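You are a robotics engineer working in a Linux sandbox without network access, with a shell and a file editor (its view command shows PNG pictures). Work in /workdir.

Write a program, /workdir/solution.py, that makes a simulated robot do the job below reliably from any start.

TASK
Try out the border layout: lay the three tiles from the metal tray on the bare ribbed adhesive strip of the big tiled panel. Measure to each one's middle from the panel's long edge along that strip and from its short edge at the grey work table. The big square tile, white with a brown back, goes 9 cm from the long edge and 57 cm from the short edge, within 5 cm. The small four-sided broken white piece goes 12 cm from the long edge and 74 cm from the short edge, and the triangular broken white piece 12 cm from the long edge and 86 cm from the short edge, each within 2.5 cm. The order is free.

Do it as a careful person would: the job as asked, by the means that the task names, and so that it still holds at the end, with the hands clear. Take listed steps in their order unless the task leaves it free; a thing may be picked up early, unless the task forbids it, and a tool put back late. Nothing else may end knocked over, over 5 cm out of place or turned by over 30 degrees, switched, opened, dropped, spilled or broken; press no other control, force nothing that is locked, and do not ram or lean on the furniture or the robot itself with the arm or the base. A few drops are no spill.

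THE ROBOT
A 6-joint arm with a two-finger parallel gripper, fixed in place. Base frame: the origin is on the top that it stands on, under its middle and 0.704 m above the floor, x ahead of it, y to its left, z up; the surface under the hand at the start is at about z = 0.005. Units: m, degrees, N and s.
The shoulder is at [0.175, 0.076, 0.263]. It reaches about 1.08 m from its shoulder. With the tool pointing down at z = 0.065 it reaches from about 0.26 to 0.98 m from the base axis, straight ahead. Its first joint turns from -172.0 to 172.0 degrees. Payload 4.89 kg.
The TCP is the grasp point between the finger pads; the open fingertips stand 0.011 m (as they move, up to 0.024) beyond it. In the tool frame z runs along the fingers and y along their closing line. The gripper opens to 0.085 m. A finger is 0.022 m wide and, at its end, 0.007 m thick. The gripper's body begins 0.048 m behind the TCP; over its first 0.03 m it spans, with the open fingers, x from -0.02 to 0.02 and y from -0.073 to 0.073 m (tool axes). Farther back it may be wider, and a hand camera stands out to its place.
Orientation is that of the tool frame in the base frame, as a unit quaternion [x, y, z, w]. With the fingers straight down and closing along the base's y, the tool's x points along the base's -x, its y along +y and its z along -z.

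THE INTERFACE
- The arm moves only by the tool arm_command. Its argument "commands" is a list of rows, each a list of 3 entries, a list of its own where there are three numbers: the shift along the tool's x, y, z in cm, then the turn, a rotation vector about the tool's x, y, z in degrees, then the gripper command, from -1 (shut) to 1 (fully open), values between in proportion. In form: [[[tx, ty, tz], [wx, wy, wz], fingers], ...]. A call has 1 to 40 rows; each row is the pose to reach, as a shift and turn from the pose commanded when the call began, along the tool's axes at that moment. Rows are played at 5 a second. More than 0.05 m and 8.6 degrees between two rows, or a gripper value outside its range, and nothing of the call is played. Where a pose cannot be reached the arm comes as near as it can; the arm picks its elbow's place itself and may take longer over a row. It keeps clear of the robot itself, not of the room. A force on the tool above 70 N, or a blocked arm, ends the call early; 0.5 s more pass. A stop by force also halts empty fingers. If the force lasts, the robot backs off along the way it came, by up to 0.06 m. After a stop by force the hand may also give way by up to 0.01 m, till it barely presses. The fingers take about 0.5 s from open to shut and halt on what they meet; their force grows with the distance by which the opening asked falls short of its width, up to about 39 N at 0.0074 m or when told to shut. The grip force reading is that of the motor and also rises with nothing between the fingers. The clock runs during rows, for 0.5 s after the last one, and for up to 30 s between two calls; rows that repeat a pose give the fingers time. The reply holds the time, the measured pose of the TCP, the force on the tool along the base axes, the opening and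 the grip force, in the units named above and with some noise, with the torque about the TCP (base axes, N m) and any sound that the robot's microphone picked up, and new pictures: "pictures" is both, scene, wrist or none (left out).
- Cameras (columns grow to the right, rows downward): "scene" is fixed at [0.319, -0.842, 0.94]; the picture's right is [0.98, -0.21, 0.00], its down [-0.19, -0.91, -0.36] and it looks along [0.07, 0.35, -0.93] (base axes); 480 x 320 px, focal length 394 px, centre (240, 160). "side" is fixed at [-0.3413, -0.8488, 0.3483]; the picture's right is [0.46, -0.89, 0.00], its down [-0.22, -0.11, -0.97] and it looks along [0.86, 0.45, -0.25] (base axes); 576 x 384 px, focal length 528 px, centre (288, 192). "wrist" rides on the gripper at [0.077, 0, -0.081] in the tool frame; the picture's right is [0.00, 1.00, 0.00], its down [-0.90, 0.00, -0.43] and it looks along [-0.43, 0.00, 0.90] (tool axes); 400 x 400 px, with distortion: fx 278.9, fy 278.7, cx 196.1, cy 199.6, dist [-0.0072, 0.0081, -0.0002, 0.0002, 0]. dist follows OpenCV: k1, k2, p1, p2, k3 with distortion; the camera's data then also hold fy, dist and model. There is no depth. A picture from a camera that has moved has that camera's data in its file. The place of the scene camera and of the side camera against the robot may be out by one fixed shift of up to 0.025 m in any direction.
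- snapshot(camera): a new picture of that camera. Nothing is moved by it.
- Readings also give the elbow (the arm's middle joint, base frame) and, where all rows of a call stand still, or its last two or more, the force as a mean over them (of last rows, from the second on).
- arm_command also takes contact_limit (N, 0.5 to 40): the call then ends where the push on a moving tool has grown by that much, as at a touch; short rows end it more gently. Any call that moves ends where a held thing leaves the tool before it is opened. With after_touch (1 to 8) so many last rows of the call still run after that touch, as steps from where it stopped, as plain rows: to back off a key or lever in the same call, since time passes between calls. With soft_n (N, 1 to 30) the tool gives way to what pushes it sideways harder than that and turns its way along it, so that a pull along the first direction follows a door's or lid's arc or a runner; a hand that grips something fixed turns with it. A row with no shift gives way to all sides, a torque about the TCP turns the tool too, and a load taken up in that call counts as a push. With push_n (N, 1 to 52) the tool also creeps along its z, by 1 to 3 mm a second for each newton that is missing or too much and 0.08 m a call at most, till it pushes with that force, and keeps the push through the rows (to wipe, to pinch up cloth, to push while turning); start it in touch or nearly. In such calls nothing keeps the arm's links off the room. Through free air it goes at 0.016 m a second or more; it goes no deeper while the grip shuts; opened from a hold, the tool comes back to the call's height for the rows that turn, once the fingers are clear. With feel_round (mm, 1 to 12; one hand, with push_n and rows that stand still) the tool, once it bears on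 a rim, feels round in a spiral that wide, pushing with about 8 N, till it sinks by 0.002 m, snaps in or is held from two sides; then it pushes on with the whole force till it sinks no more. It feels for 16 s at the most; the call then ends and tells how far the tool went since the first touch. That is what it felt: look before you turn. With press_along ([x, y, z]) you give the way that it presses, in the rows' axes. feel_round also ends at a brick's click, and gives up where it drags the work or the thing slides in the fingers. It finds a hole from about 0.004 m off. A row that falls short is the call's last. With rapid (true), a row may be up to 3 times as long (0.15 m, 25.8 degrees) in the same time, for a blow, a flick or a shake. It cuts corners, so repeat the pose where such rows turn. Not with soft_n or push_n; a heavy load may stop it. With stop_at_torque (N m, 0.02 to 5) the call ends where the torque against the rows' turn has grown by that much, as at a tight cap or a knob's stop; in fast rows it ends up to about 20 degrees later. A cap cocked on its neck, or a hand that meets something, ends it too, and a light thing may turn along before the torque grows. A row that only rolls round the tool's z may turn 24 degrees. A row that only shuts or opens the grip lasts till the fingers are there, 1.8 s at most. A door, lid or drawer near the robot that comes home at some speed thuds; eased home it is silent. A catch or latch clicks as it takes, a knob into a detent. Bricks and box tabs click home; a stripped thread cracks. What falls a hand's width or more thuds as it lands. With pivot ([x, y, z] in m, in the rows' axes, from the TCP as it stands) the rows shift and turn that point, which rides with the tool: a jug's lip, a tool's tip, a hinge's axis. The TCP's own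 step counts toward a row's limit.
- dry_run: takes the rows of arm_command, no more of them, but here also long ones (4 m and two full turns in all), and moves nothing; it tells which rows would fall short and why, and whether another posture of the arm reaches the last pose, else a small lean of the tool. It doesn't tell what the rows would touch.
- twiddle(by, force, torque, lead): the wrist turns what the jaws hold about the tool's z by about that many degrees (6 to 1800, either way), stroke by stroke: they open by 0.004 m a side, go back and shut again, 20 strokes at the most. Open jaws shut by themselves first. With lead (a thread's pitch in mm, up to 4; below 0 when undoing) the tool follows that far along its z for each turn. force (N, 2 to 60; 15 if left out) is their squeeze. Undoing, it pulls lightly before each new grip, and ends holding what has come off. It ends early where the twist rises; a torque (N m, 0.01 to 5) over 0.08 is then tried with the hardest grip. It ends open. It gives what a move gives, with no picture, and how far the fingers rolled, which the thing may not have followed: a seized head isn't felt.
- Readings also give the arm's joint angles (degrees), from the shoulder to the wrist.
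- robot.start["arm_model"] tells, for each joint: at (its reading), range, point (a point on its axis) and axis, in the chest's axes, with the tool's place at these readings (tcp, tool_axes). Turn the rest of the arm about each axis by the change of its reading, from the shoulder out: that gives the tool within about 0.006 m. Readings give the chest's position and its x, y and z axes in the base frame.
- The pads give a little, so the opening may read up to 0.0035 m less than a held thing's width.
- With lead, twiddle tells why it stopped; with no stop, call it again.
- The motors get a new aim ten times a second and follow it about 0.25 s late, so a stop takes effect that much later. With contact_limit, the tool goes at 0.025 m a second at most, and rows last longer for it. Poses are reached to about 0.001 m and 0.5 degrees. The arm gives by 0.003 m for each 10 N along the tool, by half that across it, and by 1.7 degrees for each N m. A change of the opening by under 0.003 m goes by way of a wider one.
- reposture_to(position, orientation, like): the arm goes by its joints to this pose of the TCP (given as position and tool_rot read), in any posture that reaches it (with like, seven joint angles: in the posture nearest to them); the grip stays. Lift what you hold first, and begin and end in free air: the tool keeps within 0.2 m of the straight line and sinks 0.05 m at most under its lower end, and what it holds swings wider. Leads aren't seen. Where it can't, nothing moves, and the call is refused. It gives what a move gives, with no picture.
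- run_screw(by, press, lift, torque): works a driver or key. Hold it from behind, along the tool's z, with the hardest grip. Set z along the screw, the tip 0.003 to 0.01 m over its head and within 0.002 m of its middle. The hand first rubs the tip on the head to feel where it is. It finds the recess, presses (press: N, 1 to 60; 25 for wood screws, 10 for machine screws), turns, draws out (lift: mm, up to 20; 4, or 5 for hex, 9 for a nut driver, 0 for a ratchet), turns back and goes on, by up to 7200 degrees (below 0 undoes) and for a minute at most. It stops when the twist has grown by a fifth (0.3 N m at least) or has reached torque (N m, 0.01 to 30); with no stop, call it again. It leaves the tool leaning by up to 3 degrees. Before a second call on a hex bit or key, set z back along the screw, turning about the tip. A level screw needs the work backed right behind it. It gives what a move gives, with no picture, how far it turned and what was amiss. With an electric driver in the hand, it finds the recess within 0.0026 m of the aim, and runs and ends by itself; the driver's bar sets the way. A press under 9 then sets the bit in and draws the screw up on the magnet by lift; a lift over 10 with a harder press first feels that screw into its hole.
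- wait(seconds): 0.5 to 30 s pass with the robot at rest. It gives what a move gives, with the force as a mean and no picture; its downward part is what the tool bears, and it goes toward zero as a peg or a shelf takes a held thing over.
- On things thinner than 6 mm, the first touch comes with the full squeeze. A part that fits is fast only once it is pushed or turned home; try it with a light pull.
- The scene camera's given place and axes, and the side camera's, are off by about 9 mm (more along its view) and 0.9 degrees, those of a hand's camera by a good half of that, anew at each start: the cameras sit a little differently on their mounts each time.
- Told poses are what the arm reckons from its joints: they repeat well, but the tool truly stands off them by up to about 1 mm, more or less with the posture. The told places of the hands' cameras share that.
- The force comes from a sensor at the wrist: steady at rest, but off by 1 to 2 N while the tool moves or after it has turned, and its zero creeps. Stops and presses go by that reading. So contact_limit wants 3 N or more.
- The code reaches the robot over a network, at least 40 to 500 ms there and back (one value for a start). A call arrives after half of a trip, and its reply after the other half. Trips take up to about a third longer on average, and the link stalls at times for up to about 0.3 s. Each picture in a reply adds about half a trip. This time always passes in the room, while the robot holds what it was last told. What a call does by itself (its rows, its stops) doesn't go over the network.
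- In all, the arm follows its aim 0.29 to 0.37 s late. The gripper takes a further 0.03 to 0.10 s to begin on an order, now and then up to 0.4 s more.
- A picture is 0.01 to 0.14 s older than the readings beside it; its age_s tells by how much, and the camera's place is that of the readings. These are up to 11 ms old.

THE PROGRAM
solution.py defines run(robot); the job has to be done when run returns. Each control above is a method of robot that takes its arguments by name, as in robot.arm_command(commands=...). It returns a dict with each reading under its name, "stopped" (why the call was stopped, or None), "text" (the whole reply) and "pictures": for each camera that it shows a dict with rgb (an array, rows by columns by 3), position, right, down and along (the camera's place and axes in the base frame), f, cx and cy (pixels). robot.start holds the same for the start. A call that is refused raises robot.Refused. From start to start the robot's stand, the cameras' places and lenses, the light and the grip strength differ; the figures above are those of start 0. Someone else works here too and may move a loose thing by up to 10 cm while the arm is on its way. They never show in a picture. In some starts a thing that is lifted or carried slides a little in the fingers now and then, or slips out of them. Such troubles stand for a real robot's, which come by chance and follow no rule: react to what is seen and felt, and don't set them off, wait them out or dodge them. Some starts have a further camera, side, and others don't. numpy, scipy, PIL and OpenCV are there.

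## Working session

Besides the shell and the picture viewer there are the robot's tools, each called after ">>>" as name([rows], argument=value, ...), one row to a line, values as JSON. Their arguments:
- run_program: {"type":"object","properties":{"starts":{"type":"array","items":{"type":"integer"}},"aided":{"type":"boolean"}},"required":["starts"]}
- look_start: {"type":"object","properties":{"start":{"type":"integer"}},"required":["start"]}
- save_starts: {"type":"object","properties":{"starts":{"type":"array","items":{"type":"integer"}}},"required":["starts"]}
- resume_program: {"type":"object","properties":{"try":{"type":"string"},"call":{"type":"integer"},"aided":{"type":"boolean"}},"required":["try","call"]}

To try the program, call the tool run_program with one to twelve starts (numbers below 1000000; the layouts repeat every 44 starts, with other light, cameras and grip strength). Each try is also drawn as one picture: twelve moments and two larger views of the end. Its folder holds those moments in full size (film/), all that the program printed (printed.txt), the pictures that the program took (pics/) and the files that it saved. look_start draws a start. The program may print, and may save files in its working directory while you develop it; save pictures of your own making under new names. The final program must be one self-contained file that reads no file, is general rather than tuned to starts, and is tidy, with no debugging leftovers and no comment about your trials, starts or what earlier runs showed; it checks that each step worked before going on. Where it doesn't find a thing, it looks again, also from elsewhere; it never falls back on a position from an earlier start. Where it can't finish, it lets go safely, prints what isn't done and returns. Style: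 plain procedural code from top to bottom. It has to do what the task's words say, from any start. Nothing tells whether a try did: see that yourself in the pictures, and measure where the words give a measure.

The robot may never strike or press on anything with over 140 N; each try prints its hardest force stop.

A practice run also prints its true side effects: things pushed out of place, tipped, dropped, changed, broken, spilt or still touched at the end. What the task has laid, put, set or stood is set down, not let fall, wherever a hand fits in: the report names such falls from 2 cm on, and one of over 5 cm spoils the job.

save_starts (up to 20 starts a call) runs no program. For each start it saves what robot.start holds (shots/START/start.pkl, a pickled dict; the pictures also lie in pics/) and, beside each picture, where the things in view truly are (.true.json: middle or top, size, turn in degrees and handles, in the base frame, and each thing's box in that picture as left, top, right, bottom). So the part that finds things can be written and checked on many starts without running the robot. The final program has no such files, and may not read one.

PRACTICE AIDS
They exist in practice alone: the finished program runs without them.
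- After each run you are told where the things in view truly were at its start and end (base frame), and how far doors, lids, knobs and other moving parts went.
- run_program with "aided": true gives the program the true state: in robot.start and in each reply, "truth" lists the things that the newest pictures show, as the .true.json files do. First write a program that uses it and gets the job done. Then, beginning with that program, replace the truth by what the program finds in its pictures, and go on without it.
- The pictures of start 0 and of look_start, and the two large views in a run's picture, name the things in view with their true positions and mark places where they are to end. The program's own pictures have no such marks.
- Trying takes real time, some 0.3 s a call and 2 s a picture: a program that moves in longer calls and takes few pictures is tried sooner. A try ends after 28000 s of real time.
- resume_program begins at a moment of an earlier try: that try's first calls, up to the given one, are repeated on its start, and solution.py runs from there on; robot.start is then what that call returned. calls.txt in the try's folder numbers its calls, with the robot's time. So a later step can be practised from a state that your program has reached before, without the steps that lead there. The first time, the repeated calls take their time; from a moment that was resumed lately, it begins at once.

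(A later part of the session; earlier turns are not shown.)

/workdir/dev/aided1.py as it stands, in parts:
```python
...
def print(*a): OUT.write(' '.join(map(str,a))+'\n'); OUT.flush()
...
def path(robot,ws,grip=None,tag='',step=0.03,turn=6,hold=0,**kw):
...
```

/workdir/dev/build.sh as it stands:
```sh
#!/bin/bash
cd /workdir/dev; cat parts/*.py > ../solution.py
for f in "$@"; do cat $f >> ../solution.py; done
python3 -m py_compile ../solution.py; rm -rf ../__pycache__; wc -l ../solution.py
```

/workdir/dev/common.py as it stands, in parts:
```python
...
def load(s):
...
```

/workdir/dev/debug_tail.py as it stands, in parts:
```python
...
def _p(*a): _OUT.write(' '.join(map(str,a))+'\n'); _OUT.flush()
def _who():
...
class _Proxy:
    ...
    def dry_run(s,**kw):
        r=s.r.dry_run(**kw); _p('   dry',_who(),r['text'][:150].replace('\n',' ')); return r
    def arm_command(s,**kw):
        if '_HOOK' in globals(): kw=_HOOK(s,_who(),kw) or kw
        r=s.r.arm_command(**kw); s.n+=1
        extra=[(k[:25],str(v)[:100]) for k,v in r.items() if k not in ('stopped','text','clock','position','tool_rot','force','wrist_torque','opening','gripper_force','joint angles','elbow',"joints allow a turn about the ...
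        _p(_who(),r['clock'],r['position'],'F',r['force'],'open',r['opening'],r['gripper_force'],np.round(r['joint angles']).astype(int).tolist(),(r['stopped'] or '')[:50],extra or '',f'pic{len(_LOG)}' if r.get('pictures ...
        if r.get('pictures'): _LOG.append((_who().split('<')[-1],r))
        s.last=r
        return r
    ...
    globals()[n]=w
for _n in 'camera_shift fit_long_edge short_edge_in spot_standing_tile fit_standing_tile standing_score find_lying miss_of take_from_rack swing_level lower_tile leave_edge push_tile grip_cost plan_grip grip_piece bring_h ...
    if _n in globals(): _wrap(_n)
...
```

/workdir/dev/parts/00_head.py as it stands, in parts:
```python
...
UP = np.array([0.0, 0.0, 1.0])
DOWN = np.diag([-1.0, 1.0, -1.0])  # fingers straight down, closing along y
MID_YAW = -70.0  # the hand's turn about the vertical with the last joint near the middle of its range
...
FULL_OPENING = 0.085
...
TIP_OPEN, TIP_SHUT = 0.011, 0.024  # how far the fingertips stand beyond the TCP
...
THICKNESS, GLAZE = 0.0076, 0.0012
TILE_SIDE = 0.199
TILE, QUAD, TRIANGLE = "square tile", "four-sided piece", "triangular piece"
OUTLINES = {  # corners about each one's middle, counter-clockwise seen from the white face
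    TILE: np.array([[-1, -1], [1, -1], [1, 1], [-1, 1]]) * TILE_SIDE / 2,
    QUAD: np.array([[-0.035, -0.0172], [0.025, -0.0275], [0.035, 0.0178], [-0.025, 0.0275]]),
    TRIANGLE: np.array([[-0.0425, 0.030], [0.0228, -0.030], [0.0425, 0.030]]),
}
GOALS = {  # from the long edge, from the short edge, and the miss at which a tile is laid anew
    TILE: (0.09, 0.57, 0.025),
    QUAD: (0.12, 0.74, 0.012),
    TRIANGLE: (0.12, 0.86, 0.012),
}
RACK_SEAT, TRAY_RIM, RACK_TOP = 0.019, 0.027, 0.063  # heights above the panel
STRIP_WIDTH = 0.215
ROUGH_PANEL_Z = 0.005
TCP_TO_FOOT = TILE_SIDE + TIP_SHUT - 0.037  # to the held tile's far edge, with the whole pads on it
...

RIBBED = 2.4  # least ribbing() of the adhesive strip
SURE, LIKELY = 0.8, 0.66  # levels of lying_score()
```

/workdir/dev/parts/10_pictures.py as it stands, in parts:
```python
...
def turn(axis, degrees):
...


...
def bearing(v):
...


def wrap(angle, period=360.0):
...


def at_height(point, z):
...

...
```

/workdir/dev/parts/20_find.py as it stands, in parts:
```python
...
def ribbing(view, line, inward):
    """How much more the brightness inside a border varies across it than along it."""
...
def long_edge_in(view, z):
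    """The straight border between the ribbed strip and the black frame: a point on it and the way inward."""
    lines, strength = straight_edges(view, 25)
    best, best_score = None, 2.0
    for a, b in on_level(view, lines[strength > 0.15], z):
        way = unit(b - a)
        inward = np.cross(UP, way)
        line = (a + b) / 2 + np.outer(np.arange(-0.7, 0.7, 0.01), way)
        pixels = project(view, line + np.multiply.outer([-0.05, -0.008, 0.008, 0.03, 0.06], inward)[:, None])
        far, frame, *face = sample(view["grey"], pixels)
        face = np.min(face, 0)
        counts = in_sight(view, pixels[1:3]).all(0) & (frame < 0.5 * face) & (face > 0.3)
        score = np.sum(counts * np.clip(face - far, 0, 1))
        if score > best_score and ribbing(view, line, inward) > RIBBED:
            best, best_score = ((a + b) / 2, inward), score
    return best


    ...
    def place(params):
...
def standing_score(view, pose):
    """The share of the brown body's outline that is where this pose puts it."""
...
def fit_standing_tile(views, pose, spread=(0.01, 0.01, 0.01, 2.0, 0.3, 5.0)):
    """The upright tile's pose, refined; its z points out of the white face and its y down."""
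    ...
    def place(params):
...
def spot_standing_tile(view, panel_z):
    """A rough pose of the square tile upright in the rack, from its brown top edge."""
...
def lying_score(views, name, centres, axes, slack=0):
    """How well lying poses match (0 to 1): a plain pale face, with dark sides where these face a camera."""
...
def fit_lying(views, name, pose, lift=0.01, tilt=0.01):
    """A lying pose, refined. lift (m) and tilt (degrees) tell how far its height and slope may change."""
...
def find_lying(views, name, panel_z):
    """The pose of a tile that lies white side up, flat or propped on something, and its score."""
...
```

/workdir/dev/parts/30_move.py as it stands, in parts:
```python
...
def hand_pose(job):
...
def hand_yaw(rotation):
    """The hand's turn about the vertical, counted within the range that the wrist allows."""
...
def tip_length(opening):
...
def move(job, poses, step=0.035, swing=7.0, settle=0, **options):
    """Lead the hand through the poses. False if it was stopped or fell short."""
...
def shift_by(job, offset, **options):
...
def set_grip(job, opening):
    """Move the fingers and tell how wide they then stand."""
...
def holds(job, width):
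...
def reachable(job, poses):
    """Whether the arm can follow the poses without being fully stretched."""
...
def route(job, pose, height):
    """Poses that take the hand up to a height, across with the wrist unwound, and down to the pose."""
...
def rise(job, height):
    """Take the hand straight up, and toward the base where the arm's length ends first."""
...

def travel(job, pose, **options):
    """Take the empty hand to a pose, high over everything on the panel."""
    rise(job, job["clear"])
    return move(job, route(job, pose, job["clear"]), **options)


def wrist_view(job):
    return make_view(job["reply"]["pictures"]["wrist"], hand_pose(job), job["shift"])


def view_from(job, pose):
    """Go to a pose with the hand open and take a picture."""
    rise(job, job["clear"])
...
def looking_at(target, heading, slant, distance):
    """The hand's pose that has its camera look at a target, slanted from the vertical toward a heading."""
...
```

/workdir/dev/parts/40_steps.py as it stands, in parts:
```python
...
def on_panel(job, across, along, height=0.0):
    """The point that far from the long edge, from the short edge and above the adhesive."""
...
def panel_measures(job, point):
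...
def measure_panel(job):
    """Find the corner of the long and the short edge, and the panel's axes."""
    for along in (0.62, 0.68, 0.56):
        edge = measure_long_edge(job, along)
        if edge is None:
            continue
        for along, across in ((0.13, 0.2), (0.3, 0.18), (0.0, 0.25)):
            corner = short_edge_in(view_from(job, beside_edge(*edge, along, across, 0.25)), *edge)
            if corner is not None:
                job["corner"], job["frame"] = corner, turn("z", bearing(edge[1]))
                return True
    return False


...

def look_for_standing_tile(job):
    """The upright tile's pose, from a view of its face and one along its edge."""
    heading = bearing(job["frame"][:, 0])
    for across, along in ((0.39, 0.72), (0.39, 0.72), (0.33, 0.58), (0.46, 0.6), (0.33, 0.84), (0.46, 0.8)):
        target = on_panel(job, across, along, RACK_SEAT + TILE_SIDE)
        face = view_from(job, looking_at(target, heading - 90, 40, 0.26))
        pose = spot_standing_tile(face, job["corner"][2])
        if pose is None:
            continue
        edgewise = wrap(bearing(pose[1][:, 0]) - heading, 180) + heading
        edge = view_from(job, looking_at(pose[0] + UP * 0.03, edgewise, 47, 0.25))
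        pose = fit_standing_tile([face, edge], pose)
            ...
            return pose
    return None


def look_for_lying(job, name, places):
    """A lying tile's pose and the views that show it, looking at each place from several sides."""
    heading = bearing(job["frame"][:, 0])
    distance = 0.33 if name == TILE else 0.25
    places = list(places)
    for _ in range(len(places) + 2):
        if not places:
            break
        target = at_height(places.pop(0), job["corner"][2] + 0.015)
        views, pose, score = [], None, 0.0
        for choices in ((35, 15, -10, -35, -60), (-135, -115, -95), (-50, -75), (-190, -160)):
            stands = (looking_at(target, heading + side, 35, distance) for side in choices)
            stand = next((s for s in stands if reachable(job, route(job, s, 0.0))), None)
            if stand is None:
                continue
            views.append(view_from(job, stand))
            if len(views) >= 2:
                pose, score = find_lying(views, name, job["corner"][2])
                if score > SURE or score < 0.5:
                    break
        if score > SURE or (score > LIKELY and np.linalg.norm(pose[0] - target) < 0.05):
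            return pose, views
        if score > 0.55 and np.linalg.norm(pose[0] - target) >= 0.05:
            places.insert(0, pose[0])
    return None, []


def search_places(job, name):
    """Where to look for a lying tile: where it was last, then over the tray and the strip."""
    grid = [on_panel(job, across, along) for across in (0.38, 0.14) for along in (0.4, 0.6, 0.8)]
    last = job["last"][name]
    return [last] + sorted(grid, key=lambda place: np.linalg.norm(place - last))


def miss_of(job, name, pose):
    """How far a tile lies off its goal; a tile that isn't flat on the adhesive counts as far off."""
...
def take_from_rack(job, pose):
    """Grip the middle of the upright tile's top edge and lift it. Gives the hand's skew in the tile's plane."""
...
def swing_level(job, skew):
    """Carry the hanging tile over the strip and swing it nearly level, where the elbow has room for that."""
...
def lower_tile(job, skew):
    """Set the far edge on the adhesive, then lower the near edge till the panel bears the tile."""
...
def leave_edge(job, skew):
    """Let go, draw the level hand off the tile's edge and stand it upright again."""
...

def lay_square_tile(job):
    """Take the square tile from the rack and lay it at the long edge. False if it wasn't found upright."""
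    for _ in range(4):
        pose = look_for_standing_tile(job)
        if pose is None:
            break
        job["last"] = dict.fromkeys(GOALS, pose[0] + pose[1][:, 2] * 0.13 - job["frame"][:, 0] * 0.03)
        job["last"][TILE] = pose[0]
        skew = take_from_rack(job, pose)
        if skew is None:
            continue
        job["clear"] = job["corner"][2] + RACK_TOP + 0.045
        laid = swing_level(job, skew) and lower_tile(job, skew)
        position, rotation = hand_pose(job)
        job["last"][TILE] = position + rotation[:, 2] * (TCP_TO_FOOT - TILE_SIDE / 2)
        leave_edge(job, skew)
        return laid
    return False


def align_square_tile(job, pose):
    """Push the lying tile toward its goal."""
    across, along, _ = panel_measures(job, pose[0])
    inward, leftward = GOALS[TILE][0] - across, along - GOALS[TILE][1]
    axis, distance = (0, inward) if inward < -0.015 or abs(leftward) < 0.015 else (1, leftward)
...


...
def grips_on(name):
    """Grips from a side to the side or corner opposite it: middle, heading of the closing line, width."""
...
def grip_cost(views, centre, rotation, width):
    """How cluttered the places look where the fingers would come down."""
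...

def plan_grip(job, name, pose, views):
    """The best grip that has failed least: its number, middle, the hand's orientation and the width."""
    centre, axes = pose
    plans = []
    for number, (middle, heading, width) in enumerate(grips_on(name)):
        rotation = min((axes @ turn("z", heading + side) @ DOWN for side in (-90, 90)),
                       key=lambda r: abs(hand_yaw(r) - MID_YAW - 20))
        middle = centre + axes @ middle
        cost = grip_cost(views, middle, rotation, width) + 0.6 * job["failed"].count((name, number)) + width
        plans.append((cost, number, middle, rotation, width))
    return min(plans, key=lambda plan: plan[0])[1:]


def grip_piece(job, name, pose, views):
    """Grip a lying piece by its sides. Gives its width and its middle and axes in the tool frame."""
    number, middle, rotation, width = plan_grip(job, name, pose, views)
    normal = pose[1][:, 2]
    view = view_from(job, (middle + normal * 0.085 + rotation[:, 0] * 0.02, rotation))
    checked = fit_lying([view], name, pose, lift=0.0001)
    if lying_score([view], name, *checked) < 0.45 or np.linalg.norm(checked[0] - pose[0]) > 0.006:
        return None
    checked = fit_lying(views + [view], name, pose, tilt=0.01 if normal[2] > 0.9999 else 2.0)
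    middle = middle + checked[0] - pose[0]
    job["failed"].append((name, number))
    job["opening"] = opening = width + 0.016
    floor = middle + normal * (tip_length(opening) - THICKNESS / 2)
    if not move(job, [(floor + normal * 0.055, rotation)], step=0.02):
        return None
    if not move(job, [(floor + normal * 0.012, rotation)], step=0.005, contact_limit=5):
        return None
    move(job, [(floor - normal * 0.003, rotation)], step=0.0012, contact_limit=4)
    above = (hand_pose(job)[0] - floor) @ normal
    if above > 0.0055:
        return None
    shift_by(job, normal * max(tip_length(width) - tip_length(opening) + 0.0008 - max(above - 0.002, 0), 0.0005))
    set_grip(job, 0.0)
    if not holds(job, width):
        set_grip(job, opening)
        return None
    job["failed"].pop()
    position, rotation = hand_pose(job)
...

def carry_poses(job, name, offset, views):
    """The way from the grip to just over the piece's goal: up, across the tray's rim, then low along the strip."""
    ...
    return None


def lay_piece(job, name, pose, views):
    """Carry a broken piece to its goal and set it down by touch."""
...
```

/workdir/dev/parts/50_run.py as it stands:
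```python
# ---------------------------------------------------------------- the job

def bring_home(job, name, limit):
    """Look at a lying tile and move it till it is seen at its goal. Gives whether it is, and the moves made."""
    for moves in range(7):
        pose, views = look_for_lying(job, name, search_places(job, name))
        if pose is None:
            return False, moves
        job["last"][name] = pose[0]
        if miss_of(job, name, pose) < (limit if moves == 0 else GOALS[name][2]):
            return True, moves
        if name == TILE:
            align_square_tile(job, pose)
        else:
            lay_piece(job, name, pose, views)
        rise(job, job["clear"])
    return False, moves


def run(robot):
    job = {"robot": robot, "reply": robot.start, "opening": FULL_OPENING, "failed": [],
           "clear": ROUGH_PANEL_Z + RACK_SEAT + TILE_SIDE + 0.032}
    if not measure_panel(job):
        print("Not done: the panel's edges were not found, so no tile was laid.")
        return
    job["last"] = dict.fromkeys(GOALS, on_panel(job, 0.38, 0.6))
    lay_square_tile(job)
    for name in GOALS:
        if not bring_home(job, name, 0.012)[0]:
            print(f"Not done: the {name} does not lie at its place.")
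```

```bash
cd /workdir/dev; python3 - <<'E'
def sub(f,a,b):
    s=open(f).read(); assert s.count(a)==1,(f,a,s.count(a)); open(f,'w').write(s.replace(a,b))
def between(f,a,b,new):
    s=open(f).read(); i=s.index(a); j=s.index(b,i) if b else len(s); open(f,'w').write(s[:i]+new+s[j:])
H,P,F,M,S,R=['parts/'+n for n in '00_head.py 10_pictures.py 20_find.py 30_move.py 40_steps.py 50_run.py'.split()]
sub(H,'''RIBBED = 2.4  # least ribbing() of the adhesive strip
SURE, LIKELY = 0.8, 0.66  # levels of lying_score()''','''RIBBED = 2.2  # least ribbing() of the adhesive strip
SURE, LIKELY, POSSIBLE = 0.85, 0.76, 0.6  # levels of lying_score()
MOST_MOVES = 12  # for each tile''')
sub(H,"STRIP_WIDTH = 0.215\n","STRIP_WIDTH, RIB_HEIGHT = 0.215, 0.0044\n")
sub(F,'''        if score > best_score and ribbing(view, line, inward) > RIBBED:
            best''','''        score *= np.clip((ribbing(view, line, inward) - RIBBED) / 2, 0, 1)
        if score > best_score:
            best''')
sub(F,"best, best_score = None, 2.0","best, best_score = None, 1.0")
sub(S,'job["corner"], job["frame"] = corner, turn','job["corner"], job["frame"] = corner + UP * RIB_HEIGHT, turn')
between(M,'def travel','def wrist_view','''def travel(job, pose, **options):
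    """Take the empty hand to a pose, high over everything, swinging round first if the elbow needs room."""
    rise(job, job["clear"])
    poses = route(job, pose, job["clear"])
    position, rotation = hand_pose(job)
    swung = (turn("z", bearing(pose[0]) - bearing(position)) @ position, rotation)
    if not reachable(job, poses) and reachable(job, [swung] + poses):
        poses.insert(0, swung)
    return move(job, poses, **options)


''')
between(S,'def look_for_lying','def search_places','''def look_for_lying(job, name, places):
    """A lying tile's pose and the views that show it, looking at each place from several sides."""
    heading = bearing(job["frame"][:, 0])
    slant, distance, near = (42, 0.34, 0.09) if name == TILE else (35, 0.25, 0.06)
    places = list(places)
    for _ in range(len(places) + 4):
        if not places:
            break
        target = at_height(places.pop(0), job["corner"][2] + 0.012)
        views, pose, score = [], None, 0.0
        for choices in ((35, 15, -10, -35, -60), (-135, -115, -95), (-50, -75), (-190, -160)):
            stands = (looking_at(target, heading + side, slant, distance) for side in choices)
            stand = next((s for s in stands if reachable(job, route(job, s, 0.0))), None)
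            if stand is None:
                continue
            views.append(view_from(job, stand))
            if len(views) >= 2:
                pose, score = find_lying(views, name, job["corner"][2])
                if not POSSIBLE < score < SURE:
                    break
        if score > POSSIBLE and np.linalg.norm(pose[0] - target) > near:
            places.insert(0 if score > LIKELY else len(places), pose[0])
        elif score > LIKELY:
            return pose, views
    return None, []


def still_there(view, name, pose):
    """Whether a view shows the tile where it was measured."""
    checked = fit_lying([view], name, pose, lift=0.0001)
    return lying_score([view], name, *checked) > 0.55 and np.linalg.norm(checked[0] - pose[0]) < 0.008


''')
between(S,'def plan_grip','def carry_poses','''def plan_grip(job, name, pose, views):
    """The best grip that has failed least at this place: its number, middle, the hand's orientation and the width."""
    centre, axes = pose
    failed = [number for what, number, place in job["failed"] if what == name and np.linalg.norm(place - centre) < 0.008]
    plans = []
    for number, (middle, heading, width) in enumerate(grips_on(name)):
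        rotation = min((axes @ turn("z", heading + side) @ DOWN for side in (-90, 90)),
                       key=lambda r: abs(hand_yaw(r) - MID_YAW - 20))
        middle = centre + axes @ middle
        cost = grip_cost(views, middle, rotation, width) + 0.6 * failed.count(number) + 5 * width
        plans.append((cost, number, middle, rotation, width))
    return min(plans, key=lambda plan: plan[0])[1:]


def blocked_side(job):
    """Lean lightly on what has stopped the fingers. Gives the way along the closing line toward it."""
    rotation = hand_pose(job)[1]
    shift_by(job, rotation[:, 2] * -0.003, settle=1)
    free = np.array(job["reply"]["wrist_torque"])
    shift_by(job, rotation[:, 2] * 0.0048, step=0.001, settle=1)
    twist = (job["reply"]["wrist_torque"] - free) @ rotation[:, 0]
    return rotation[:, 1] * (-1.0 if twist > 0 else 1.0)


def drag_piece(job, name, pose, rotation, way):
    """Press on a piece with the fingertips and draw it away from what it lies against."""
    centre, axes = pose
    normal = axes[:, 2]
    job["opening"] = 0.008
    top = centre + axes[:, :2] @ OUTLINES[name].mean(0) + normal * (THICKNESS / 2 + TIP_SHUT)
    if not move(job, [(top + normal * 0.012, rotation)], step=0.012):
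        return
    if not move(job, [(top - normal * 0.005, rotation)], step=0.0012, contact_limit=4):
        shift_by(job, way * DRAG, step=0.003, push_n=6, settle=1)
        job["last"][name] = centre + way * DRAG


def grip_piece(job, name, pose, views):
    """Grip a lying piece by its sides. Gives its width and where its middle is in the tool frame."""
    number, middle, rotation, width = plan_grip(job, name, pose, views)
    normal = pose[1][:, 2]
    over = (middle + normal * 0.085 + rotation[:, 0] * 0.02, rotation)
    job["failed"].append((name, number, pose[0]))
    view = view_from(job, over)
    if not still_there(view, name, pose):
        return None
    offset = (pose[0] - middle) @ rotation + UP * (tip_length(width) + 0.001 - THICKNESS / 2)
    middle = middle + fit_lying(views + [view], name, pose)[0] - pose[0]
    job["opening"] = opening = width + 0.016
    floor = middle + normal * (tip_length(opening) - THICKNESS / 2)
    if not move(job, [(floor + normal * 0.055, rotation)], step=0.02):
        return None
    if move(job, [(floor + normal * 0.012, rotation)], step=0.005, contact_limit=5):
        move(job, [(floor - normal * 0.003, rotation)], step=0.0012, contact_limit=4)
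    above = (hand_pose(job)[0] - floor) @ normal
    if above > 0.005:
        side = blocked_side(job)
        shift_by(job, normal * 0.02, step=0.01)
        if still_there(view_from(job, over), name, pose):
            drag_piece(job, name, pose, rotation, -side)
        return None
    shift_by(job, normal * max(tip_length(width) - tip_length(opening) + 0.0008 - max(above - 0.002, 0), 0.0005))
    set_grip(job, 0.0)
    if not holds(job, width):
        set_grip(job, opening)
        return None
    job["failed"].pop()
    return width, offset


''')
open(R,'w').write('''
# ---------------------------------------------------------------- the job

def bring_home(job, name):
    """Look at a lying tile and move it till it is seen at its goal. Gives its pose there.

    After three moves it gives up for now, since another tile may be in the way.
    """
    for turns_left in (3, 2, 1, 0):
        pose, views = look_for_lying(job, name, search_places(job, name))
        if pose is None:
            job["moves"][name] += MOST_MOVES // 2
            return None
        job["last"][name] = pose[0]
        if miss_of(job, name, pose) < (GOALS[name][2] if job["moves"][name] else 0.012):
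            return pose
        if turns_left:
            job["moves"][name] += 1
            if name == TILE:
                align_square_tile(job, pose)
            else:
                lay_piece(job, name, pose, views)
            rise(job, job["clear"])
    return None


def check_border(job, laid):
    """Look over the whole row from well above, and strike out the tiles that are no longer in place."""
    view = view_from(job, looking_at(on_panel(job, 0.11, 0.69), bearing(job["frame"][:, 0]) - 20, 30, 0.38))
    for name in [name for name, pose in laid.items() if not still_there(view, name, pose)]:
        del laid[name]


def lay_border(job, laid):
    """Lay all three tiles; laid gets the pose of each one that is seen at its place."""
    if not measure_panel(job):
        print("The panel's edges were not found.")
        return
    job["last"] = dict.fromkeys(GOALS, on_panel(job, 0.38, 0.6))
    lay_square_tile(job)
    for rounds_left in range(5, -1, -1):
        for name in GOALS:
            if name not in laid and job["moves"][name] < MOST_MOVES:
                pose = bring_home(job, name)
                if pose is not None:
                    laid[name] = pose
        if rounds_left:
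            check_border(job, laid)
        if all(name in laid or job["moves"][name] >= MOST_MOVES for name in GOALS):
            return


def run(robot):
    job = {"robot": robot, "reply": robot.start, "opening": FULL_OPENING, "failed": [],
           "moves": dict.fromkeys(GOALS, 0), "clear": ROUGH_PANEL_Z + RACK_SEAT + TILE_SIDE + 0.032}
    laid = {}
    try:
        lay_border(job, laid)
    except robot.Refused as refusal:
        print(f"The robot refused a move: {refusal}")
    rise(job, job["clear"])
    for name in GOALS:
        if name not in laid:
            print(f"Not done: the {name} does not lie at its place.")
''')
sub('debug_tail.py',"still_there'","still_there blocked_side'")
sub('debug_tail.py',"'F',r['force'],","'F',r['force'],'T',r['wrist_torque'],")
sub('debug_tail.py',"_p('   dry',_who(),r['text'][:150].replace('\\n',' ')); return r","\n        if 'every row' not in r['text']: _p('   dry',_who(),r['text'][:150].replace('\\n',' '))\n        return r")
open('ed.py','w').write('''def sub(f,a,b):
    s=open(f).read(); assert s.count(a)==1,(f,a,s.count(a)); open(f,'w').write(s.replace(a,b))
def between(f,a,b,new):
    s=open(f).read(); i=s.index(a); j=s.index(b,i) if b else len(s); open(f,'w').write(s[:i]+new+s[j:])
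H,P,F,M,S,R=['parts/'+n for n in '00_head.py 10_pictures.py 20_find.py 30_move.py 40_steps.py 50_run.py'.split()]
''')
E
cat > summ.py <<'E'
import sys,glob,re,os
for a in sys.argv[1:]:
  for d in sorted(glob.glob(f'/workdir/runs/{a}*'),key=lambda d:(d[:18],int(re.findall(r'\d+',d)[-1]))):
    ev=[]
    for l in open(d+'/dbg.txt'):
        if 'left the tool' in l or 'the held thing' in l: ev.append('SLIP:'+l.split('<')[0]+re.search(r'row \d+',l)[0][3:])
        elif 'out of reach' in l: ev.append('short:'+l.split()[0])
        elif '> grip_piece' in l and 'None' in l: ev.append('nogrip')
        elif '> blocked_side' in l: ev.append('blocked')
        elif l.startswith('drag_piece') and 'stopped' in l: ev.append('drag')
        elif '> still_there' in l and 'False' in l: ev.append('gone:'+l.split()[2])
        elif '> find_lying' in l and float(re.findall(r'([\d.]+)\) ',l)[-1])<0.85: ev.append(l.split()[2][:3]+re.findall(r'([\d.]+)\) ',l)[-1][1:4])
        elif re.match(r'  > (take_from_rack|swing_level|lower_tile|leave_edge|push_tile|camera_shift|short_edge_in|spot_standing_tile|turn_over) (None|False)',l): ev.append('FAIL:'+l.split()[1])
        elif 'Traceback' in l: ev.append('CRASH')
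        elif '> short_edge_in' in l: ev.append('z'+l.split(']')[0].split()[-1])
    print(os.path.basename(d),' '.join(ev)[:600])
E
./build.sh debug_tail.py
```

```text
1138 ../solution.py
```

>>> run_program(starts=[1,4,13,26,34,100])

```text
start 1: the program ran to its end; ended at 208 s after 107 calls; force stops 0; side effects: none; picture: runs/010_start1/film.png
truly, at the start (base frame, m): square white tile middle [0.53, -0.775, 0.124], turned -99.0 degrees; third border spot on the panel top [0.236, -0.606, 0.005], turned 180.0 degrees; broken tile piece middle [0.537, -0.645, 0.02], turned 180.0 degrees; tiled panel middle [0.972, -1.272, -0.007], turned 180.0 degrees; broken tile piece middle [0.445, -0.633, 0.02], turned 180.0 degrees
truly, at the end (base frame, m): square white tile middle [0.215, -0.612, 0.008], turned 179.0 degrees; third border spot on the panel top [0.236, -0.606, 0.005], turned 180.0 degrees; broken tile piece middle [0.243, -0.903, 0.008], turned 180.0 degrees; tiled panel middle [0.972, -1.272, -0.007], turned 180.0 degrees; broken tile piece middle [0.244, -0.783, 0.008], turned 179.0 degrees; white tile middle [0.491, -0.607, 0.008], turned 180.0 degrees; white tile middle [0.491, -0.809, 0.008], turned 180.0 degrees

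start 4: the program ran to its end; ended at 259 s after 123 calls; force stops 0; side effects: none; picture: runs/010_start4/film.png
truly, at the start (base frame, m): square white tile middle [0.53, -0.775, 0.124], turned -99.0 degrees; third border spot on the panel top [0.236, -0.606, 0.005], turned 180.0 degrees; broken tile piece middle [0.537, -0.645, 0.02], turned 180.0 degrees; tiled panel middle [0.972, -1.272, -0.007], turned 180.0 degrees; broken tile piece middle [0.445, -0.633, 0.02], turned 180.0 degrees
truly, at the end (base frame, m): square white tile middle [0.214, -0.616, 0.008], turned -179.0 degrees; third border spot on the panel top [0.236, -0.606, 0.005], turned 180.0 degrees; broken tile piece middle [0.249, -0.906, 0.008], turned -177.0 degrees; tiled panel middle [0.972, -1.272, -0.007], turned 180.0 degrees; broken tile piece middle [0.248, -0.786, 0.008], turned -179.0 degrees; white tile middle [0.491, -0.607, 0.008], turned 180.0 degrees; white tile middle [0.491, -0.809, 0.008], turned 180.0 degrees

start 13: the program ran to its end; ended at 258 s after 116 calls; force stops 0; side effects: none; picture: runs/010_start13/film.png
truly, at the start (base frame, m): square white tile middle [0.53, -0.775, 0.124], turned -99.0 degrees; third border spot on the panel top [0.236, -0.606, 0.005], turned -180.0 degrees; broken tile piece middle [0.537, -0.645, 0.02], turned 180.0 degrees; tiled panel middle [0.973, -1.272, -0.007], turned -180.0 degrees; broken tile piece middle [0.445, -0.633, 0.02], turned 180.0 degrees; front right corner tile middle [0.491, -0.202, 0.008], turned -180.0 degrees; tile behind the corner tile middle [0.491, -0.404, 0.008], turned -180.0 degrees; tiling sponge middle [0.425, 0.07, 0.023]; tile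 left of the corner tile middle [0.794, -0.201, 0.008], turned 180.0 degrees
truly, at the end (base frame, m): square white tile middle [0.215, -0.61, 0.008], turned 180.0 degrees; third border spot on the panel top [0.236, -0.606, 0.005], turned -180.0 degrees; broken tile piece middle [0.243, -0.901, 0.008], turned -180.0 degrees; tiled panel middle [0.973, -1.272, -0.007], turned -180.0 degrees; broken tile piece middle [0.245, -0.781, 0.008], turned 180.0 degrees; white tile middle [0.491, -0.606, 0.008], turned -180.0 degrees; white tile middle [0.491, -0.809, 0.008], turned 180.0 degrees

start 26: the program ran to its end; ended at 224 s after 110 calls; force stops 0; side effects: none; picture: runs/010_start26/film.png
truly, at the start (base frame, m): square white tile middle [0.53, -0.725, 0.124], turned -99.0 degrees; third border spot on the panel top [0.236, -0.556, 0.005], turned 180.0 degrees; broken tile piece middle [0.537, -0.595, 0.02], turned 180.0 degrees; tiled panel middle [0.972, -1.222, -0.007], turned 180.0 degrees; broken tile piece middle [0.445, -0.583, 0.02], turned 180.0 degrees
truly, at the end (base frame, m): square white tile middle [0.212, -0.562, 0.008], turned 180.0 degrees; third border spot on the panel top [0.236, -0.556, 0.005], turned 180.0 degrees; broken tile piece middle [0.24, -0.852, 0.008], turned 180.0 degrees; tiled panel middle [0.972, -1.222, -0.007], turned 180.0 degrees; broken tile piece middle [0.243, -0.733, 0.008], turned 180.0 degrees; white tile middle [0.491, -0.557, 0.008], turned 180.0 degrees

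start 34: the program ran to its end; ended at 236 s after 105 calls; force stops 0; side effects: none; picture: runs/010_start34/film.png
truly, at the start (base frame, m): square white tile middle [0.53, -0.725, 0.124], turned -99.0 degrees; third border spot on the panel top [0.236, -0.556, 0.005], turned 180.0 degrees; broken tile piece middle [0.537, -0.595, 0.02], turned 180.0 degrees; tiled panel middle [0.972, -1.222, -0.007], turned 180.0 degrees; broken tile piece middle [0.445, -0.583, 0.02], turned 180.0 degrees
truly, at the end (base frame, m): square white tile middle [0.214, -0.56, 0.008], turned 179.0 degrees; third border spot on the panel top [0.236, -0.556, 0.005], turned 180.0 degrees; broken tile piece middle [0.242, -0.851, 0.008], turned 180.0 degrees; tiled panel middle [0.972, -1.222, -0.007], turned 180.0 degrees; broken tile piece middle [0.243, -0.731, 0.008], turned 179.0 degrees; white tile middle [0.491, -0.557, 0.008], turned 180.0 degrees; white tile middle [0.491, -0.759, 0.008], turned 180.0 degrees

start 100: the program crashed; ended at 270 s after 132 calls; force stops 0; side effects: chip is still touched; picture: runs/010_start100/film.png
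truly, at the start (base frame, m): square white tile middle [0.58, -0.675, 0.124], turned -99.0 degrees; third border spot on the panel top [0.286, -0.506, 0.005], turned -180.0 degrees; broken tile piece middle [0.587, -0.545, 0.02], turned 180.0 degrees; tiled panel middle [1.023, -1.172, -0.007], turned -180.0 degrees; broken tile piece middle [0.495, -0.533, 0.02], turned 180.0 degrees; tile behind the corner tile middle [0.541, -0.304, 0.008], turned -180.0 degrees; front right corner tile middle [0.541, -0.102, 0.008], turned -180.0 degrees; white tile middle [0.541, -0.506, 0.008], turned -180.0 degrees
truly, at the end (base frame, m): square white tile middle [0.265, -0.511, 0.008], turned -179.0 degrees; third border spot on the panel top [0.286, -0.506, 0.005], turned -180.0 degrees; broken tile piece middle [0.603, -0.451, 0.02], turned 179.0 degrees; tiled panel middle [1.023, -1.172, -0.007], turned -180.0 degrees; broken tile piece middle [0.295, -0.684, 0.008], turned -167.0 degrees; white tile middle [0.541, -0.506, 0.008], turned -180.0 degrees; tile behind the corner tile middle [0.541, -0.304, 0.008], turned -180.0 degrees; white tile middle [0.844, -0.507, 0.008], turned 180.0 degrees; side tray middle [0.58, -0.65, 0.04], turned -90.0 degrees; white tile middle [0.844, -0.304, 0.008], turned -180.0 degrees; white tile middle [0.541, -0.709, 0.008], turned 180.0 degrees; white tile middle [0.844, -0.709, 0.008], turned -180.0 degrees
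Traceback (most recent call last):
  File "solution.py", line 1136, in run
    try: _run(_Proxy(robot))
         ~~~~^^^^^^^^^^^^^^^
  File "solution.py", line 1086, in run
    lay_border(job, laid)
    ~~~~~~~~~~^^^^^^^^^^^
  File "solution.py", line 1072, in lay_border
    pose = bring_home(job, name)
  File "solution.py", line 1130, in w
    t=_time.process_time(); r=f(*a,**k); _p('  >',n,*[x for x in a if isinstance(x,str)],_brief(r),f'{_time.process_time()-t:.1f}s'); return r
                              ~^^^^^^^^
  File "solution.py", line 1050, in bring_home
    lay_piece(job, name, pose, views)
    ~~~~~~~~~^^^^^^^^^^^^^^^^^^^^^^^^
  File "solution.py", line 1007, in lay_piece
    grip = grip_piece(job, name, pose, views)
  File "solution.py", line 1130, in w
    t=_time.process_time(); r=f(*a,**k); _p('  >',n,*[x for x in a if isinstance(x,str)],_brief(r),f'{_time.process_time()-t:.1f}s'); return r
                              ~^^^^^^^^
  File "solution.py", line 968, in grip_piece
    drag_piece(job, name, pose, rotation, -side)
    ~~~~~~~~~~^^^^^^^^^^^^^^^^^^^^^^^^^^^^^^^^^^
  File "solution.py", line 942, in drag_piece
    shift_by(job, way * DRAG, step=0.003, push_n=6, settle=1)
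                        ^^^^
NameError: name 'DRAG' is not defined
```

```bash
cd /workdir/dev; python3 summ.py 010
```

```text
010_start1 z0.0011
010_start4 z0.0006 SLIP:lay_piece 5
010_start13 z-0.0005 fou.61 fou.78 fou.79
010_start26 z-0.0008 squ.84
010_start34 z0.0004
010_start100 z0.0009 SLIP:lay_piece 6 nogrip blocked drag CRASH
```

```bash
cd /workdir/dev; grep -v "^rise" ../runs/010_start100/dbg.txt | grep -B14 Traceback | cut -c1-175; tail -9 ../runs/010_start100/calls.txt | cut -c1-100; python3 -c "import pyflakes" ; cat > lint.py <<'E'
import ast,builtins,symtable,sys,re
src=''.join(open(f).read() for f in sorted(__import__('glob').glob('/workdir/dev/parts/*.py')))
top=symtable.symtable(src,'s','exec'); names={s.get_name() for s in top.get_symbols() if s.is_assigned() or s.is_imported()}
def walk(t):
    for s in t.get_symbols():
        if s.is_global() and s.get_name() not in names and not hasattr(builtins,s.get_name()): print('UNDEFINED',s.get_name(),t.get_name())
        if t is not top and s.is_local() and not s.is_referenced() and s.get_name()!='_' and not any(s.get_name() in c.get_identifiers() for c in t.get_children()): print('unused local',s.get_name(),t.get_name())
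    for c in t.get_children(): walk(c)
walk(top)
for n in names:
    if len(re.findall(r'\b'+n+r'\b',src))<2 and n!='run': print('unused',n)
for i,l in enumerate(src.split('\n')):
    if len(l)>120: print('long',i+1,l[:50])
E
echo "python3 lint.py" >> build.sh
python3 - <<'E'
from ed import *
sub(H,"MOST_MOVES = 12  # for each tile","MOST_MOVES = 12  # for each tile\nDRAG = 0.025  # how far a hemmed-in piece is drawn clear")
E
cat > mkresume.py <<'E'
import sys,re
txt=open(f'/workdir/runs/{sys.argv[1]}/dbg.txt').read()
g=lambda p:[float(x) for x in re.findall(p,txt)[-1].split()]
shift=g(r'camera_shift \[(.*?)\]'); corner=g(r'short_edge_in \[(.*?)\]'); inw=g(r'fit_long_edge \(\[.*?\],\[(.*?)\]')
code='\n'.join('    '+l for l in sys.argv[2].split('\n'))
open('resume_tail.py','w').write(f'''
def _run(robot):
    job={{"robot":robot,"reply":robot.start,"opening":robot.start["opening"] if robot.start["gripper_force"]<10 else 0.0,"failed":[],"moves":dict.fromkeys(GOALS,0),
      "shift":np.array({shift}),"corner":np.array({corner})+UP*RIB_HEIGHT,"frame":turn("z",bearing({inw}))}}
    job["clear"]=job["corner"][2]+RACK_TOP+0.045
    job["last"]=dict.fromkeys(GOALS,hand_pose(job)[0])
{code}
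''')
E
python3 mkresume.py 010_start100 'bring_home(job,TRIANGLE)'; ./build.sh debug_tail.py resume_tail.py
```

```text
  > grip_cost 0.1667 0.0s
  > plan_grip triangular piece (0,[ 0.623  -0.439   0.0198],R[x136.4 z180.0],0.0575) 0.0s
view_from<grip_piece 252.5 [0.6088, -0.425, 0.1051] F [-0.1, -0.9, -0.3] T [0.12, -0.03, -0.02] open 0.0852 0.0 [-49, 40, 0, 88, 129, 90, -5]   pic25
  > still_there triangular piece True 0.0s
grip_piece<lay_piece 253.8 [0.6226, -0.439, 0.085] F [-0.2, -0.6, -0.5] T [0.1, -0.03, -0.02] open 0.0744 0.0 [-49, 44, 0, 85, 128, 90, -5]   
grip_piece<lay_piece 256.4 [0.6233, -0.4397, 0.0475] F [-0.3, -0.2, 0.8] T [0.02, 0.02, 0.02] open 0.0744 0.2 [-49, 47, 0, 85, 132, 90, -6] stopped in row 9: the force on the 
blocked_side<grip_piece 257.6 [0.6234, -0.4393, 0.0506] F [0.2, -0.2, -0.1] T [0.02, 0.04, 0.0] open 0.0744 0.1 [-49, 47, 0, 85, 132, 90, -5]   
blocked_side<grip_piece 259.6 [0.6234, -0.4399, 0.0473] F [-1.0, 0.9, 3.3] T [0.07, -0.06, 0.04] open 0.0744 1.2 [-49, 47, 0, 85, 132, 90, -6]   
  > blocked_side [0.6875 0.7262 0.0063] 0.0s
grip_piece<lay_piece 261.0 [0.6233, -0.4396, 0.0653] F [0.1, 0.6, -0.8] T [-0.08, 0.01, 0.0] open 0.0744 0.0 [-49, 45, 0, 85, 130, 90, -5]   
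view_from<grip_piece 264.2 [0.6082, -0.4249, 0.105] F [0.3, 0.3, 0.2] T [-0.05, 0.03, 0.01] open 0.0852 0.1 [-49, 40, 0, 88, 128, 90, -6]   pic26
  > still_there triangular piece True 0.0s
drag_piece<grip_piece 265.9 [0.6096, -0.4396, 0.0595] F [0.7, -0.1, 0.0] T [0.02, 0.09, 0.01] open 0.008 0.0 [-50, 45, 0, 87, 132, 90, -6]   
drag_piece<grip_piece 269.6 [0.6099, -0.4402, 0.0464] F [0.3, 0.2, 0.7] T [-0.04, 0.01, 0.01] open 0.008 0.1 [-50, 46, 0, 87, 133, 90, -6] stopped in row 15: the force on the 
Traceback (most recent call last):
124 256.4 s arm_command
125 257.6 s arm_command
126 259.6 s arm_command
127 261.0 s arm_command
128 262.4 s arm_command
129 262.5 s dry_run
130 264.2 s arm_command
131 265.9 s arm_command
132 269.6 s arm_command
1146 ../solution.py
unused local side make_view
unused local .0 genexpr
unused local first fit_long_edge
unused local second fit_long_edge
unused local eye brown_borders
unused local normals find_lying
unused local levels find_lying
unused local .0 genexpr
unused local .0 genexpr
unused local .0 genexpr
unused local .0 genexpr
unused local skew swing_level
unused local across swing_level
unused local skew leave_edge
unused local along leave_edge
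unused local .0 genexpr
unused local width grip_cost
unused local grid grip_cost
unused local .0 genexpr
unused local view check_border
unused local .0 genexpr
long 434     reach = ((middles - view["eye"]) * normals).su
long 913     failed = [number for what, number, place in joTraceback (most recent call last):
  File "<string>", line 1, in <module>
    import pyflakes
ModuleNotFoundError: No module named 'pyflakes'
```

>>> resume_program(try="010_start100", call=130)

```text
start 100: the program ran to its end; ended at 358 s after 47 calls; force stops 0; side effects: none; picture: runs/011_start100/film.png
truly, at the start (base frame, m): square white tile middle [0.58, -0.675, 0.124], turned -99.0 degrees; third border spot on the panel top [0.286, -0.506, 0.005], turned -180.0 degrees; broken tile piece middle [0.587, -0.545, 0.02], turned 180.0 degrees; tiled panel middle [1.023, -1.172, -0.007], turned -180.0 degrees; broken tile piece middle [0.495, -0.533, 0.02], turned 180.0 degrees; tile behind the corner tile middle [0.541, -0.304, 0.008], turned -180.0 degrees; front right corner tile middle [0.541, -0.102, 0.008], turned -180.0 degrees; white tile middle [0.541, -0.506, 0.008], turned -180.0 degrees
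truly, at the end (base frame, m): square white tile middle [0.265, -0.511, 0.008], turned -179.0 degrees; third border spot on the panel top [0.286, -0.506, 0.005], turned -180.0 degrees; broken tile piece middle [0.297, -0.805, 0.008], turned 179.0 degrees; tiled panel middle [1.023, -1.172, -0.007], turned -180.0 degrees; broken tile piece middle [0.295, -0.684, 0.008], turned -167.0 degrees; white tile middle [0.541, -0.709, 0.008], turned 180.0 degrees; white tile middle [0.541, -0.911, 0.008], turned 180.0 degrees; side tray middle [0.58, -0.65, 0.04], turned -90.0 degrees; white tile middle [0.541, -0.506, 0.008], turned -180.0 degrees; white tile middle [0.542, -1.114, 0.008], turned 180.0 degrees
```

```bash
cd /workdir; ls -t runs | head -1; cat runs/$(ls -t runs | head -1)/dbg.txt | cut -c1-175
```

```text
011_start100
rise<view_from 265.4 [0.6079, -0.425, 0.1133] F [0.2, -0.4, -0.3] T [0.05, 0.03, 0.0] open 0.0852 0.2 [-49, 39, 0, 88, 128, 90, -6]   
view_from<look_for_lying 269.2 [0.57, -0.4517, 0.1659] F [-2.5, 3.2, -0.4] T [-0.47, -0.32, -0.15] open 0.0852 0.0 [-59, 33, 0, 91, 123, 74, -94]   pic0
view_from<look_for_lying 276.1 [0.6412, -0.3915, 0.1673] F [2.4, -2.6, -1.1] T [0.34, 0.34, -0.15] open 0.0852 0.1 [-39, 38, 0, 81, 118, 107, 96]   pic1
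  > find_lying triangular piece (([ 0.6022 -0.4494  0.0201],R[x-0.9 z0.0]),0.9467) 0.3s
  > miss_of triangular piece inf 0.0s
  > grip_cost 0.1190 0.0s
  > grip_cost 0.1587 0.0s
  > plan_grip triangular piece (0,[ 0.6232 -0.4388  0.0201],R[x136.5 z180.0],0.0575) 0.0s
view_from<grip_piece 280.9 [0.6086, -0.4253, 0.1048] F [0.4, -0.2, -0.3] T [0.01, 0.06, 0.01] open 0.0852 0.0 [-49, 40, 0, 88, 128, 90, -5]   pic2
  > still_there triangular piece True 0.0s
grip_piece<lay_piece 282.2 [0.6235, -0.4386, 0.0855] F [0.0, 0.1, 0.1] T [-0.03, 0.01, 0.02] open 0.0744 0.1 [-49, 44, 0, 85, 128, 90, -6]   
grip_piece<lay_piece 284.8 [0.6232, -0.4397, 0.0476] F [-1.0, -0.4, 1.2] T [0.05, -0.07, 0.0] open 0.0744 0.3 [-49, 47, 0, 85, 132, 90, -5] stopped in row 9: the force on the 
blocked_side<grip_piece 286.0 [0.6234, -0.4393, 0.0507] F [0.9, 0.2, -0.8] T [-0.01, 0.13, -0.02] open 0.0744 0.0 [-49, 47, 0, 85, 132, 90, -5]   
blocked_side<grip_piece 288.0 [0.6233, -0.4396, 0.0473] F [-0.6, 0.9, 3.4] T [0.09, -0.02, 0.03] open 0.0744 1.1 [-49, 47, 0, 85, 132, 90, -5]   
  > blocked_side [0.6907 0.7231 0.0045] 0.0s
grip_piece<lay_piece 289.4 [0.6233, -0.4394, 0.0654] F [-0.2, 0.5, -0.7] T [-0.07, -0.04, -0.01] open 0.0744 0.2 [-49, 45, 0, 85, 130, 90, -5]   
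rise<view_from 290.8 [0.6229, -0.4392, 0.1133] F [0.0, 0.0, -0.7] T [0.02, -0.01, -0.02] open 0.0744 0.2 [-49, 41, 0, 84, 125, 90, -5]   
view_from<grip_piece 292.6 [0.6089, -0.4252, 0.1052] F [-0.1, 0.1, -0.3] T [-0.01, -0.01, -0.01] open 0.0852 0.0 [-49, 40, 0, 88, 128, 90, -5]   pic3
  > still_there triangular piece True 0.0s
drag_piece<grip_piece 294.3 [0.6104, -0.4392, 0.0598] F [-0.6, 0.4, -0.2] T [-0.04, -0.07, 0.0] open 0.0072 0.1 [-50, 45, 0, 87, 132, 90, -6]   
drag_piece<grip_piece 298.2 [0.6102, -0.4399, 0.0466] F [0.5, 0.1, 0.4] T [-0.03, 0.05, -0.01] open 0.0072 0.1 [-50, 46, 0, 87, 133, 90, -6] stopped in row 15: the force on th
drag_piece<grip_piece 301.0 [0.5938, -0.4573, 0.0462] F [1.8, 1.2, 5.7] T [0.14, 0.02, -0.03] open 0.0072 0.0 [-52, 46, 0, 88, 134, 90, -9]   
  > grip_piece triangular piece None 0.2s
rise<bring_home 302.6 [0.5925, -0.4575, 0.1104] F [0.2, -0.5, -0.8] T [0.07, 0.03, -0.01] open 0.0072 0.0 [-52, 40, 0, 86, 127, 90, -9]   
view_from<look_for_lying 306.7 [0.547, -0.4938, 0.1661] F [-2.8, 2.9, -0.2] T [-0.44, -0.36, -0.15] open 0.0852 0.1 [-62, 35, 0, 88, 120, 74, -97]   pic4
view_from<look_for_lying 313.5 [0.6179, -0.4347, 0.1663] F [2.7, -2.9, -0.8] T [0.4, 0.37, -0.17] open 0.0852 0.0 [-43, 39, 0, 81, 119, 106, 92]   pic5
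  > find_lying triangular piece (([ 0.5857 -0.4668  0.0199],R[x-0.9 z0.0]),0.9467) 0.3s
  > miss_of triangular piece inf 0.0s
  > grip_cost 0.0040 0.0s
  > grip_cost 0.0000 0.0s
  > plan_grip triangular piece (0,[ 0.6067 -0.4563  0.0199],R[x136.5 z180.0],0.0575) 0.0s
view_from<grip_piece 318.3 [0.5918, -0.4425, 0.1051] F [0.6, -0.3, 0.0] T [0.04, 0.07, 0.0] open 0.0852 0.1 [-51, 40, 0, 88, 128, 90, -8]   pic6
  > still_there triangular piece True 0.0s
grip_piece<lay_piece 319.6 [0.6077, -0.4562, 0.0859] F [-0.1, -0.2, -0.4] T [0.01, -0.03, 0.0] open 0.0744 0.1 [-51, 44, 0, 85, 128, 90, -7]   
grip_piece<lay_piece 322.2 [0.6063, -0.4567, 0.0423] F [0.3, -0.3, 0.6] T [0.04, 0.03, -0.02] open 0.0744 0.0 [-51, 47, 0, 86, 133, 90, -7]   
grip_piece<lay_piece 325.8 [0.6064, -0.4567, 0.0297] F [-0.3, 0.3, 0.8] T [-0.06, -0.07, 0.02] open 0.0744 0.2 [-51, 48, 0, 86, 134, 90, -7] stopped in row 13: the force on th
grip_piece<lay_piece 326.8 [0.6064, -0.4565, 0.0341] F [0.5, -0.3, -0.5] T [0.05, 0.07, 0.0] open 0.0744 0.1 [-51, 48, 0, 86, 134, 90, -7]   
set_grip<grip_piece 328.4 [0.6064, -0.4564, 0.0346] F [-0.2, 0.5, -0.3] T [-0.03, -0.06, 0.0] open 0.0576 36.9 [-51, 48, 0, 86, 134, 90, -7]   
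  > grip_piece triangular piece (0.0575,[ 0.008  -0.0221  0.0152]) 0.1s
lay_piece<bring_home 330.3 [0.6061, -0.4564, 0.0668] F [0.0, -0.1, -0.6] T [0.0, -0.02, -0.01] open 0.0576 37.1 [-51, 45, 0, 86, 130, 90, -7]   
lay_piece<bring_home 333.9 [0.3611, -0.4563, 0.0668] F [0.0, 0.3, -0.3] T [-0.03, 0.0, 0.0] open 0.0576 36.5 [-71, 30, 0, 116, 146, 90, -27]   
lay_piece<bring_home 338.5 [0.3167, -0.7926, 0.0479] F [0.8, 0.0, -0.8] T [-0.01, 0.13, -0.01] open 0.0576 37.3 [-81, 61, 0, 56, 117, 90, -38]   
lay_piece<bring_home 343.6 [0.3167, -0.7932, 0.0229] F [-0.4, 0.1, 1.7] T [0.03, -0.09, 0.02] open 0.0576 36.5 [-81, 63, 0, 56, 119, 90, -38] stopped in row 23: the force on t
set_grip<lay_piece 345.2 [0.3167, -0.7932, 0.0229] F [-0.9, 0.5, 1.2] T [-0.07, -0.14, 0.01] open 0.0716 0.0 [-81, 63, 0, 56, 119, 90, -38]   
rise<bring_home 347.0 [0.3167, -0.7933, 0.1134] F [-0.3, 0.0, 0.0] T [0.01, -0.07, 0.0] open 0.0716 0.0 [-81, 57, 0, 54, 111, 90, -38]   
view_from<look_for_lying 351.0 [0.2585, -0.8298, 0.1663] F [-3.1, 3.4, 0.9] T [-0.53, -0.37, -0.15] open 0.0852 0.1 [-89, 64, 0, 30, 85, 77, -126]   pic7
view_from<look_for_lying 357.8 [0.3282, -0.7708, 0.1661] F [1.9, -2.4, -0.3] T [0.34, 0.26, -0.12] open 0.0852 0.0 [-76, 49, 0, 65, 123, 104, 58]   pic8
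  > find_lying triangular piece (([ 0.2962 -0.8032  0.0083],R[x-1.0 z0.0]),0.9467) 0.3s
  > miss_of triangular piece 0.0005 0.0s
  > bring_home triangular piece ([ 0.2962 -0.8032  0.0083],R[x-1.0 z0.0]) 1.3s
```

```bash
cd /workdir/dev; sed -i "/unused local/d" lint.py; python3 - <<'E'
from ed import *
sub(S,"rotation[:, 2] * 0.0048, step=0.001","rotation[:, 2] * 0.0065, step=0.001")
between(S,'def lay_square_tile','def align_square_tile','''def lay_square_tile(job):
    """Take the square tile from the rack and lay it at the long edge, for as long as it is found upright."""
    place = on_panel(job, 0.39, 0.72)
    for _ in range(7):
        pose = look_for_standing_tile(job, place)
        if pose is None:
            break
        place = job["last"][TILE] = pose[0]
        for name in (QUAD, TRIANGLE):
            job["last"].setdefault(name, pose[0] + pose[1][:, 2] * 0.135 - job["frame"][:, 0] * 0.04)
        skew = take_from_rack(job, pose)
        if skew is None:
            continue
        if swing_level(job, skew):
            lower_tile(job, skew)
        position, rotation = hand_pose(job)
        place = job["last"][TILE] = position + rotation[:, 2] * (TCP_TO_FOOT - TILE_SIDE / 2)
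        if rotation[2, 2] > -0.9:
            leave_edge(job, skew)
            break
    job["clear"] = job["corner"][2] + RACK_TOP + 0.045


''')
between(S,'def look_for_standing_tile','def look_for_lying','''def look_for_standing_tile(job, place):
    """The upright tile's pose, from a view of its face and one along its edge, at or around a place."""
    heading = bearing(job["frame"][:, 0])
    across, along, _ = panel_measures(job, place)
    for inward, onward in ((0, 0), (0.04, 0.02), (0, -0.13), (0, 0.12)):
        target = on_panel(job, across + inward, along + onward, RACK_SEAT + TILE_SIDE)
        face = view_from(job, looking_at(target, heading - 90, 40, 0.26))
        pose = spot_standing_tile(face, job["corner"][2])
        if pose is None:
            continue
        edgewise = wrap(bearing(pose[1][:, 0]) - heading, 180) + heading
        edge = view_from(job, looking_at(pose[0] + UP * 0.03, edgewise, 47, 0.25))
        pose = fit_standing_tile([face, edge], pose)
        if min(standing_score(face, pose), standing_score(edge, pose)) > 0.45:
            return pose
    return None


''')
sub(S,'last = job["last"][name]\n','last = job["last"].get(name, grid[1])\n')
sub(R,'''    job["last"] = dict.fromkeys(GOALS, on_panel(job, 0.38, 0.6))\n''','')
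sub(R,'"failed": [],','"failed": [], "last": {},')
E
cat > drop_tail.py <<'E'

_ST={'n':0}
def _HOOK(s,who,kw):
    if who.startswith('swing_level'):
        _ST['n']+=1
        leg,k=_PLAN[min(_PLAN,key=lambda p:np.linalg.norm(np.array(p)-s.start['position']))]
        if _ST['n']==leg:
            rows=[list(r) for r in kw['commands']][:k+3]
            rows+= [list(rows[-1]) for _ in range(3)]
            for r in rows[k:k+3]: r[2]=-0.72
            return dict(kw,commands=rows)
E
cat > mkplan.py <<'E'
from common import *
import sys
plan={}
for a in sys.argv[1:]:
    s,leg,k=map(int,a.split(':')); plan[tuple(load(s)['position'])]=(leg,k)
open('plan_tail.py','w').write(f'\n_PLAN={plan}\n')
E
cat > tileonly_tail.py <<'E'

def lay_border(job, laid):
    measure_panel(job); lay_square_tile(job)
    for h in (35,-135,-50): view_from(job, looking_at(on_panel(job,0.28,0.72),h,42,0.4))
E
python3 mkplan.py 0:1:1 2:1:2 3:1:3 5:1:4 6:1:6 8:1:9; ./build.sh debug_tail.py drop_tail.py plan_tail.py tileonly_tail.py
```

```text
1159 ../solution.py
long 434     reach = ((middles - view["eye"]) * normals).su
long 917     failed = [number for what, number, place in jo
```

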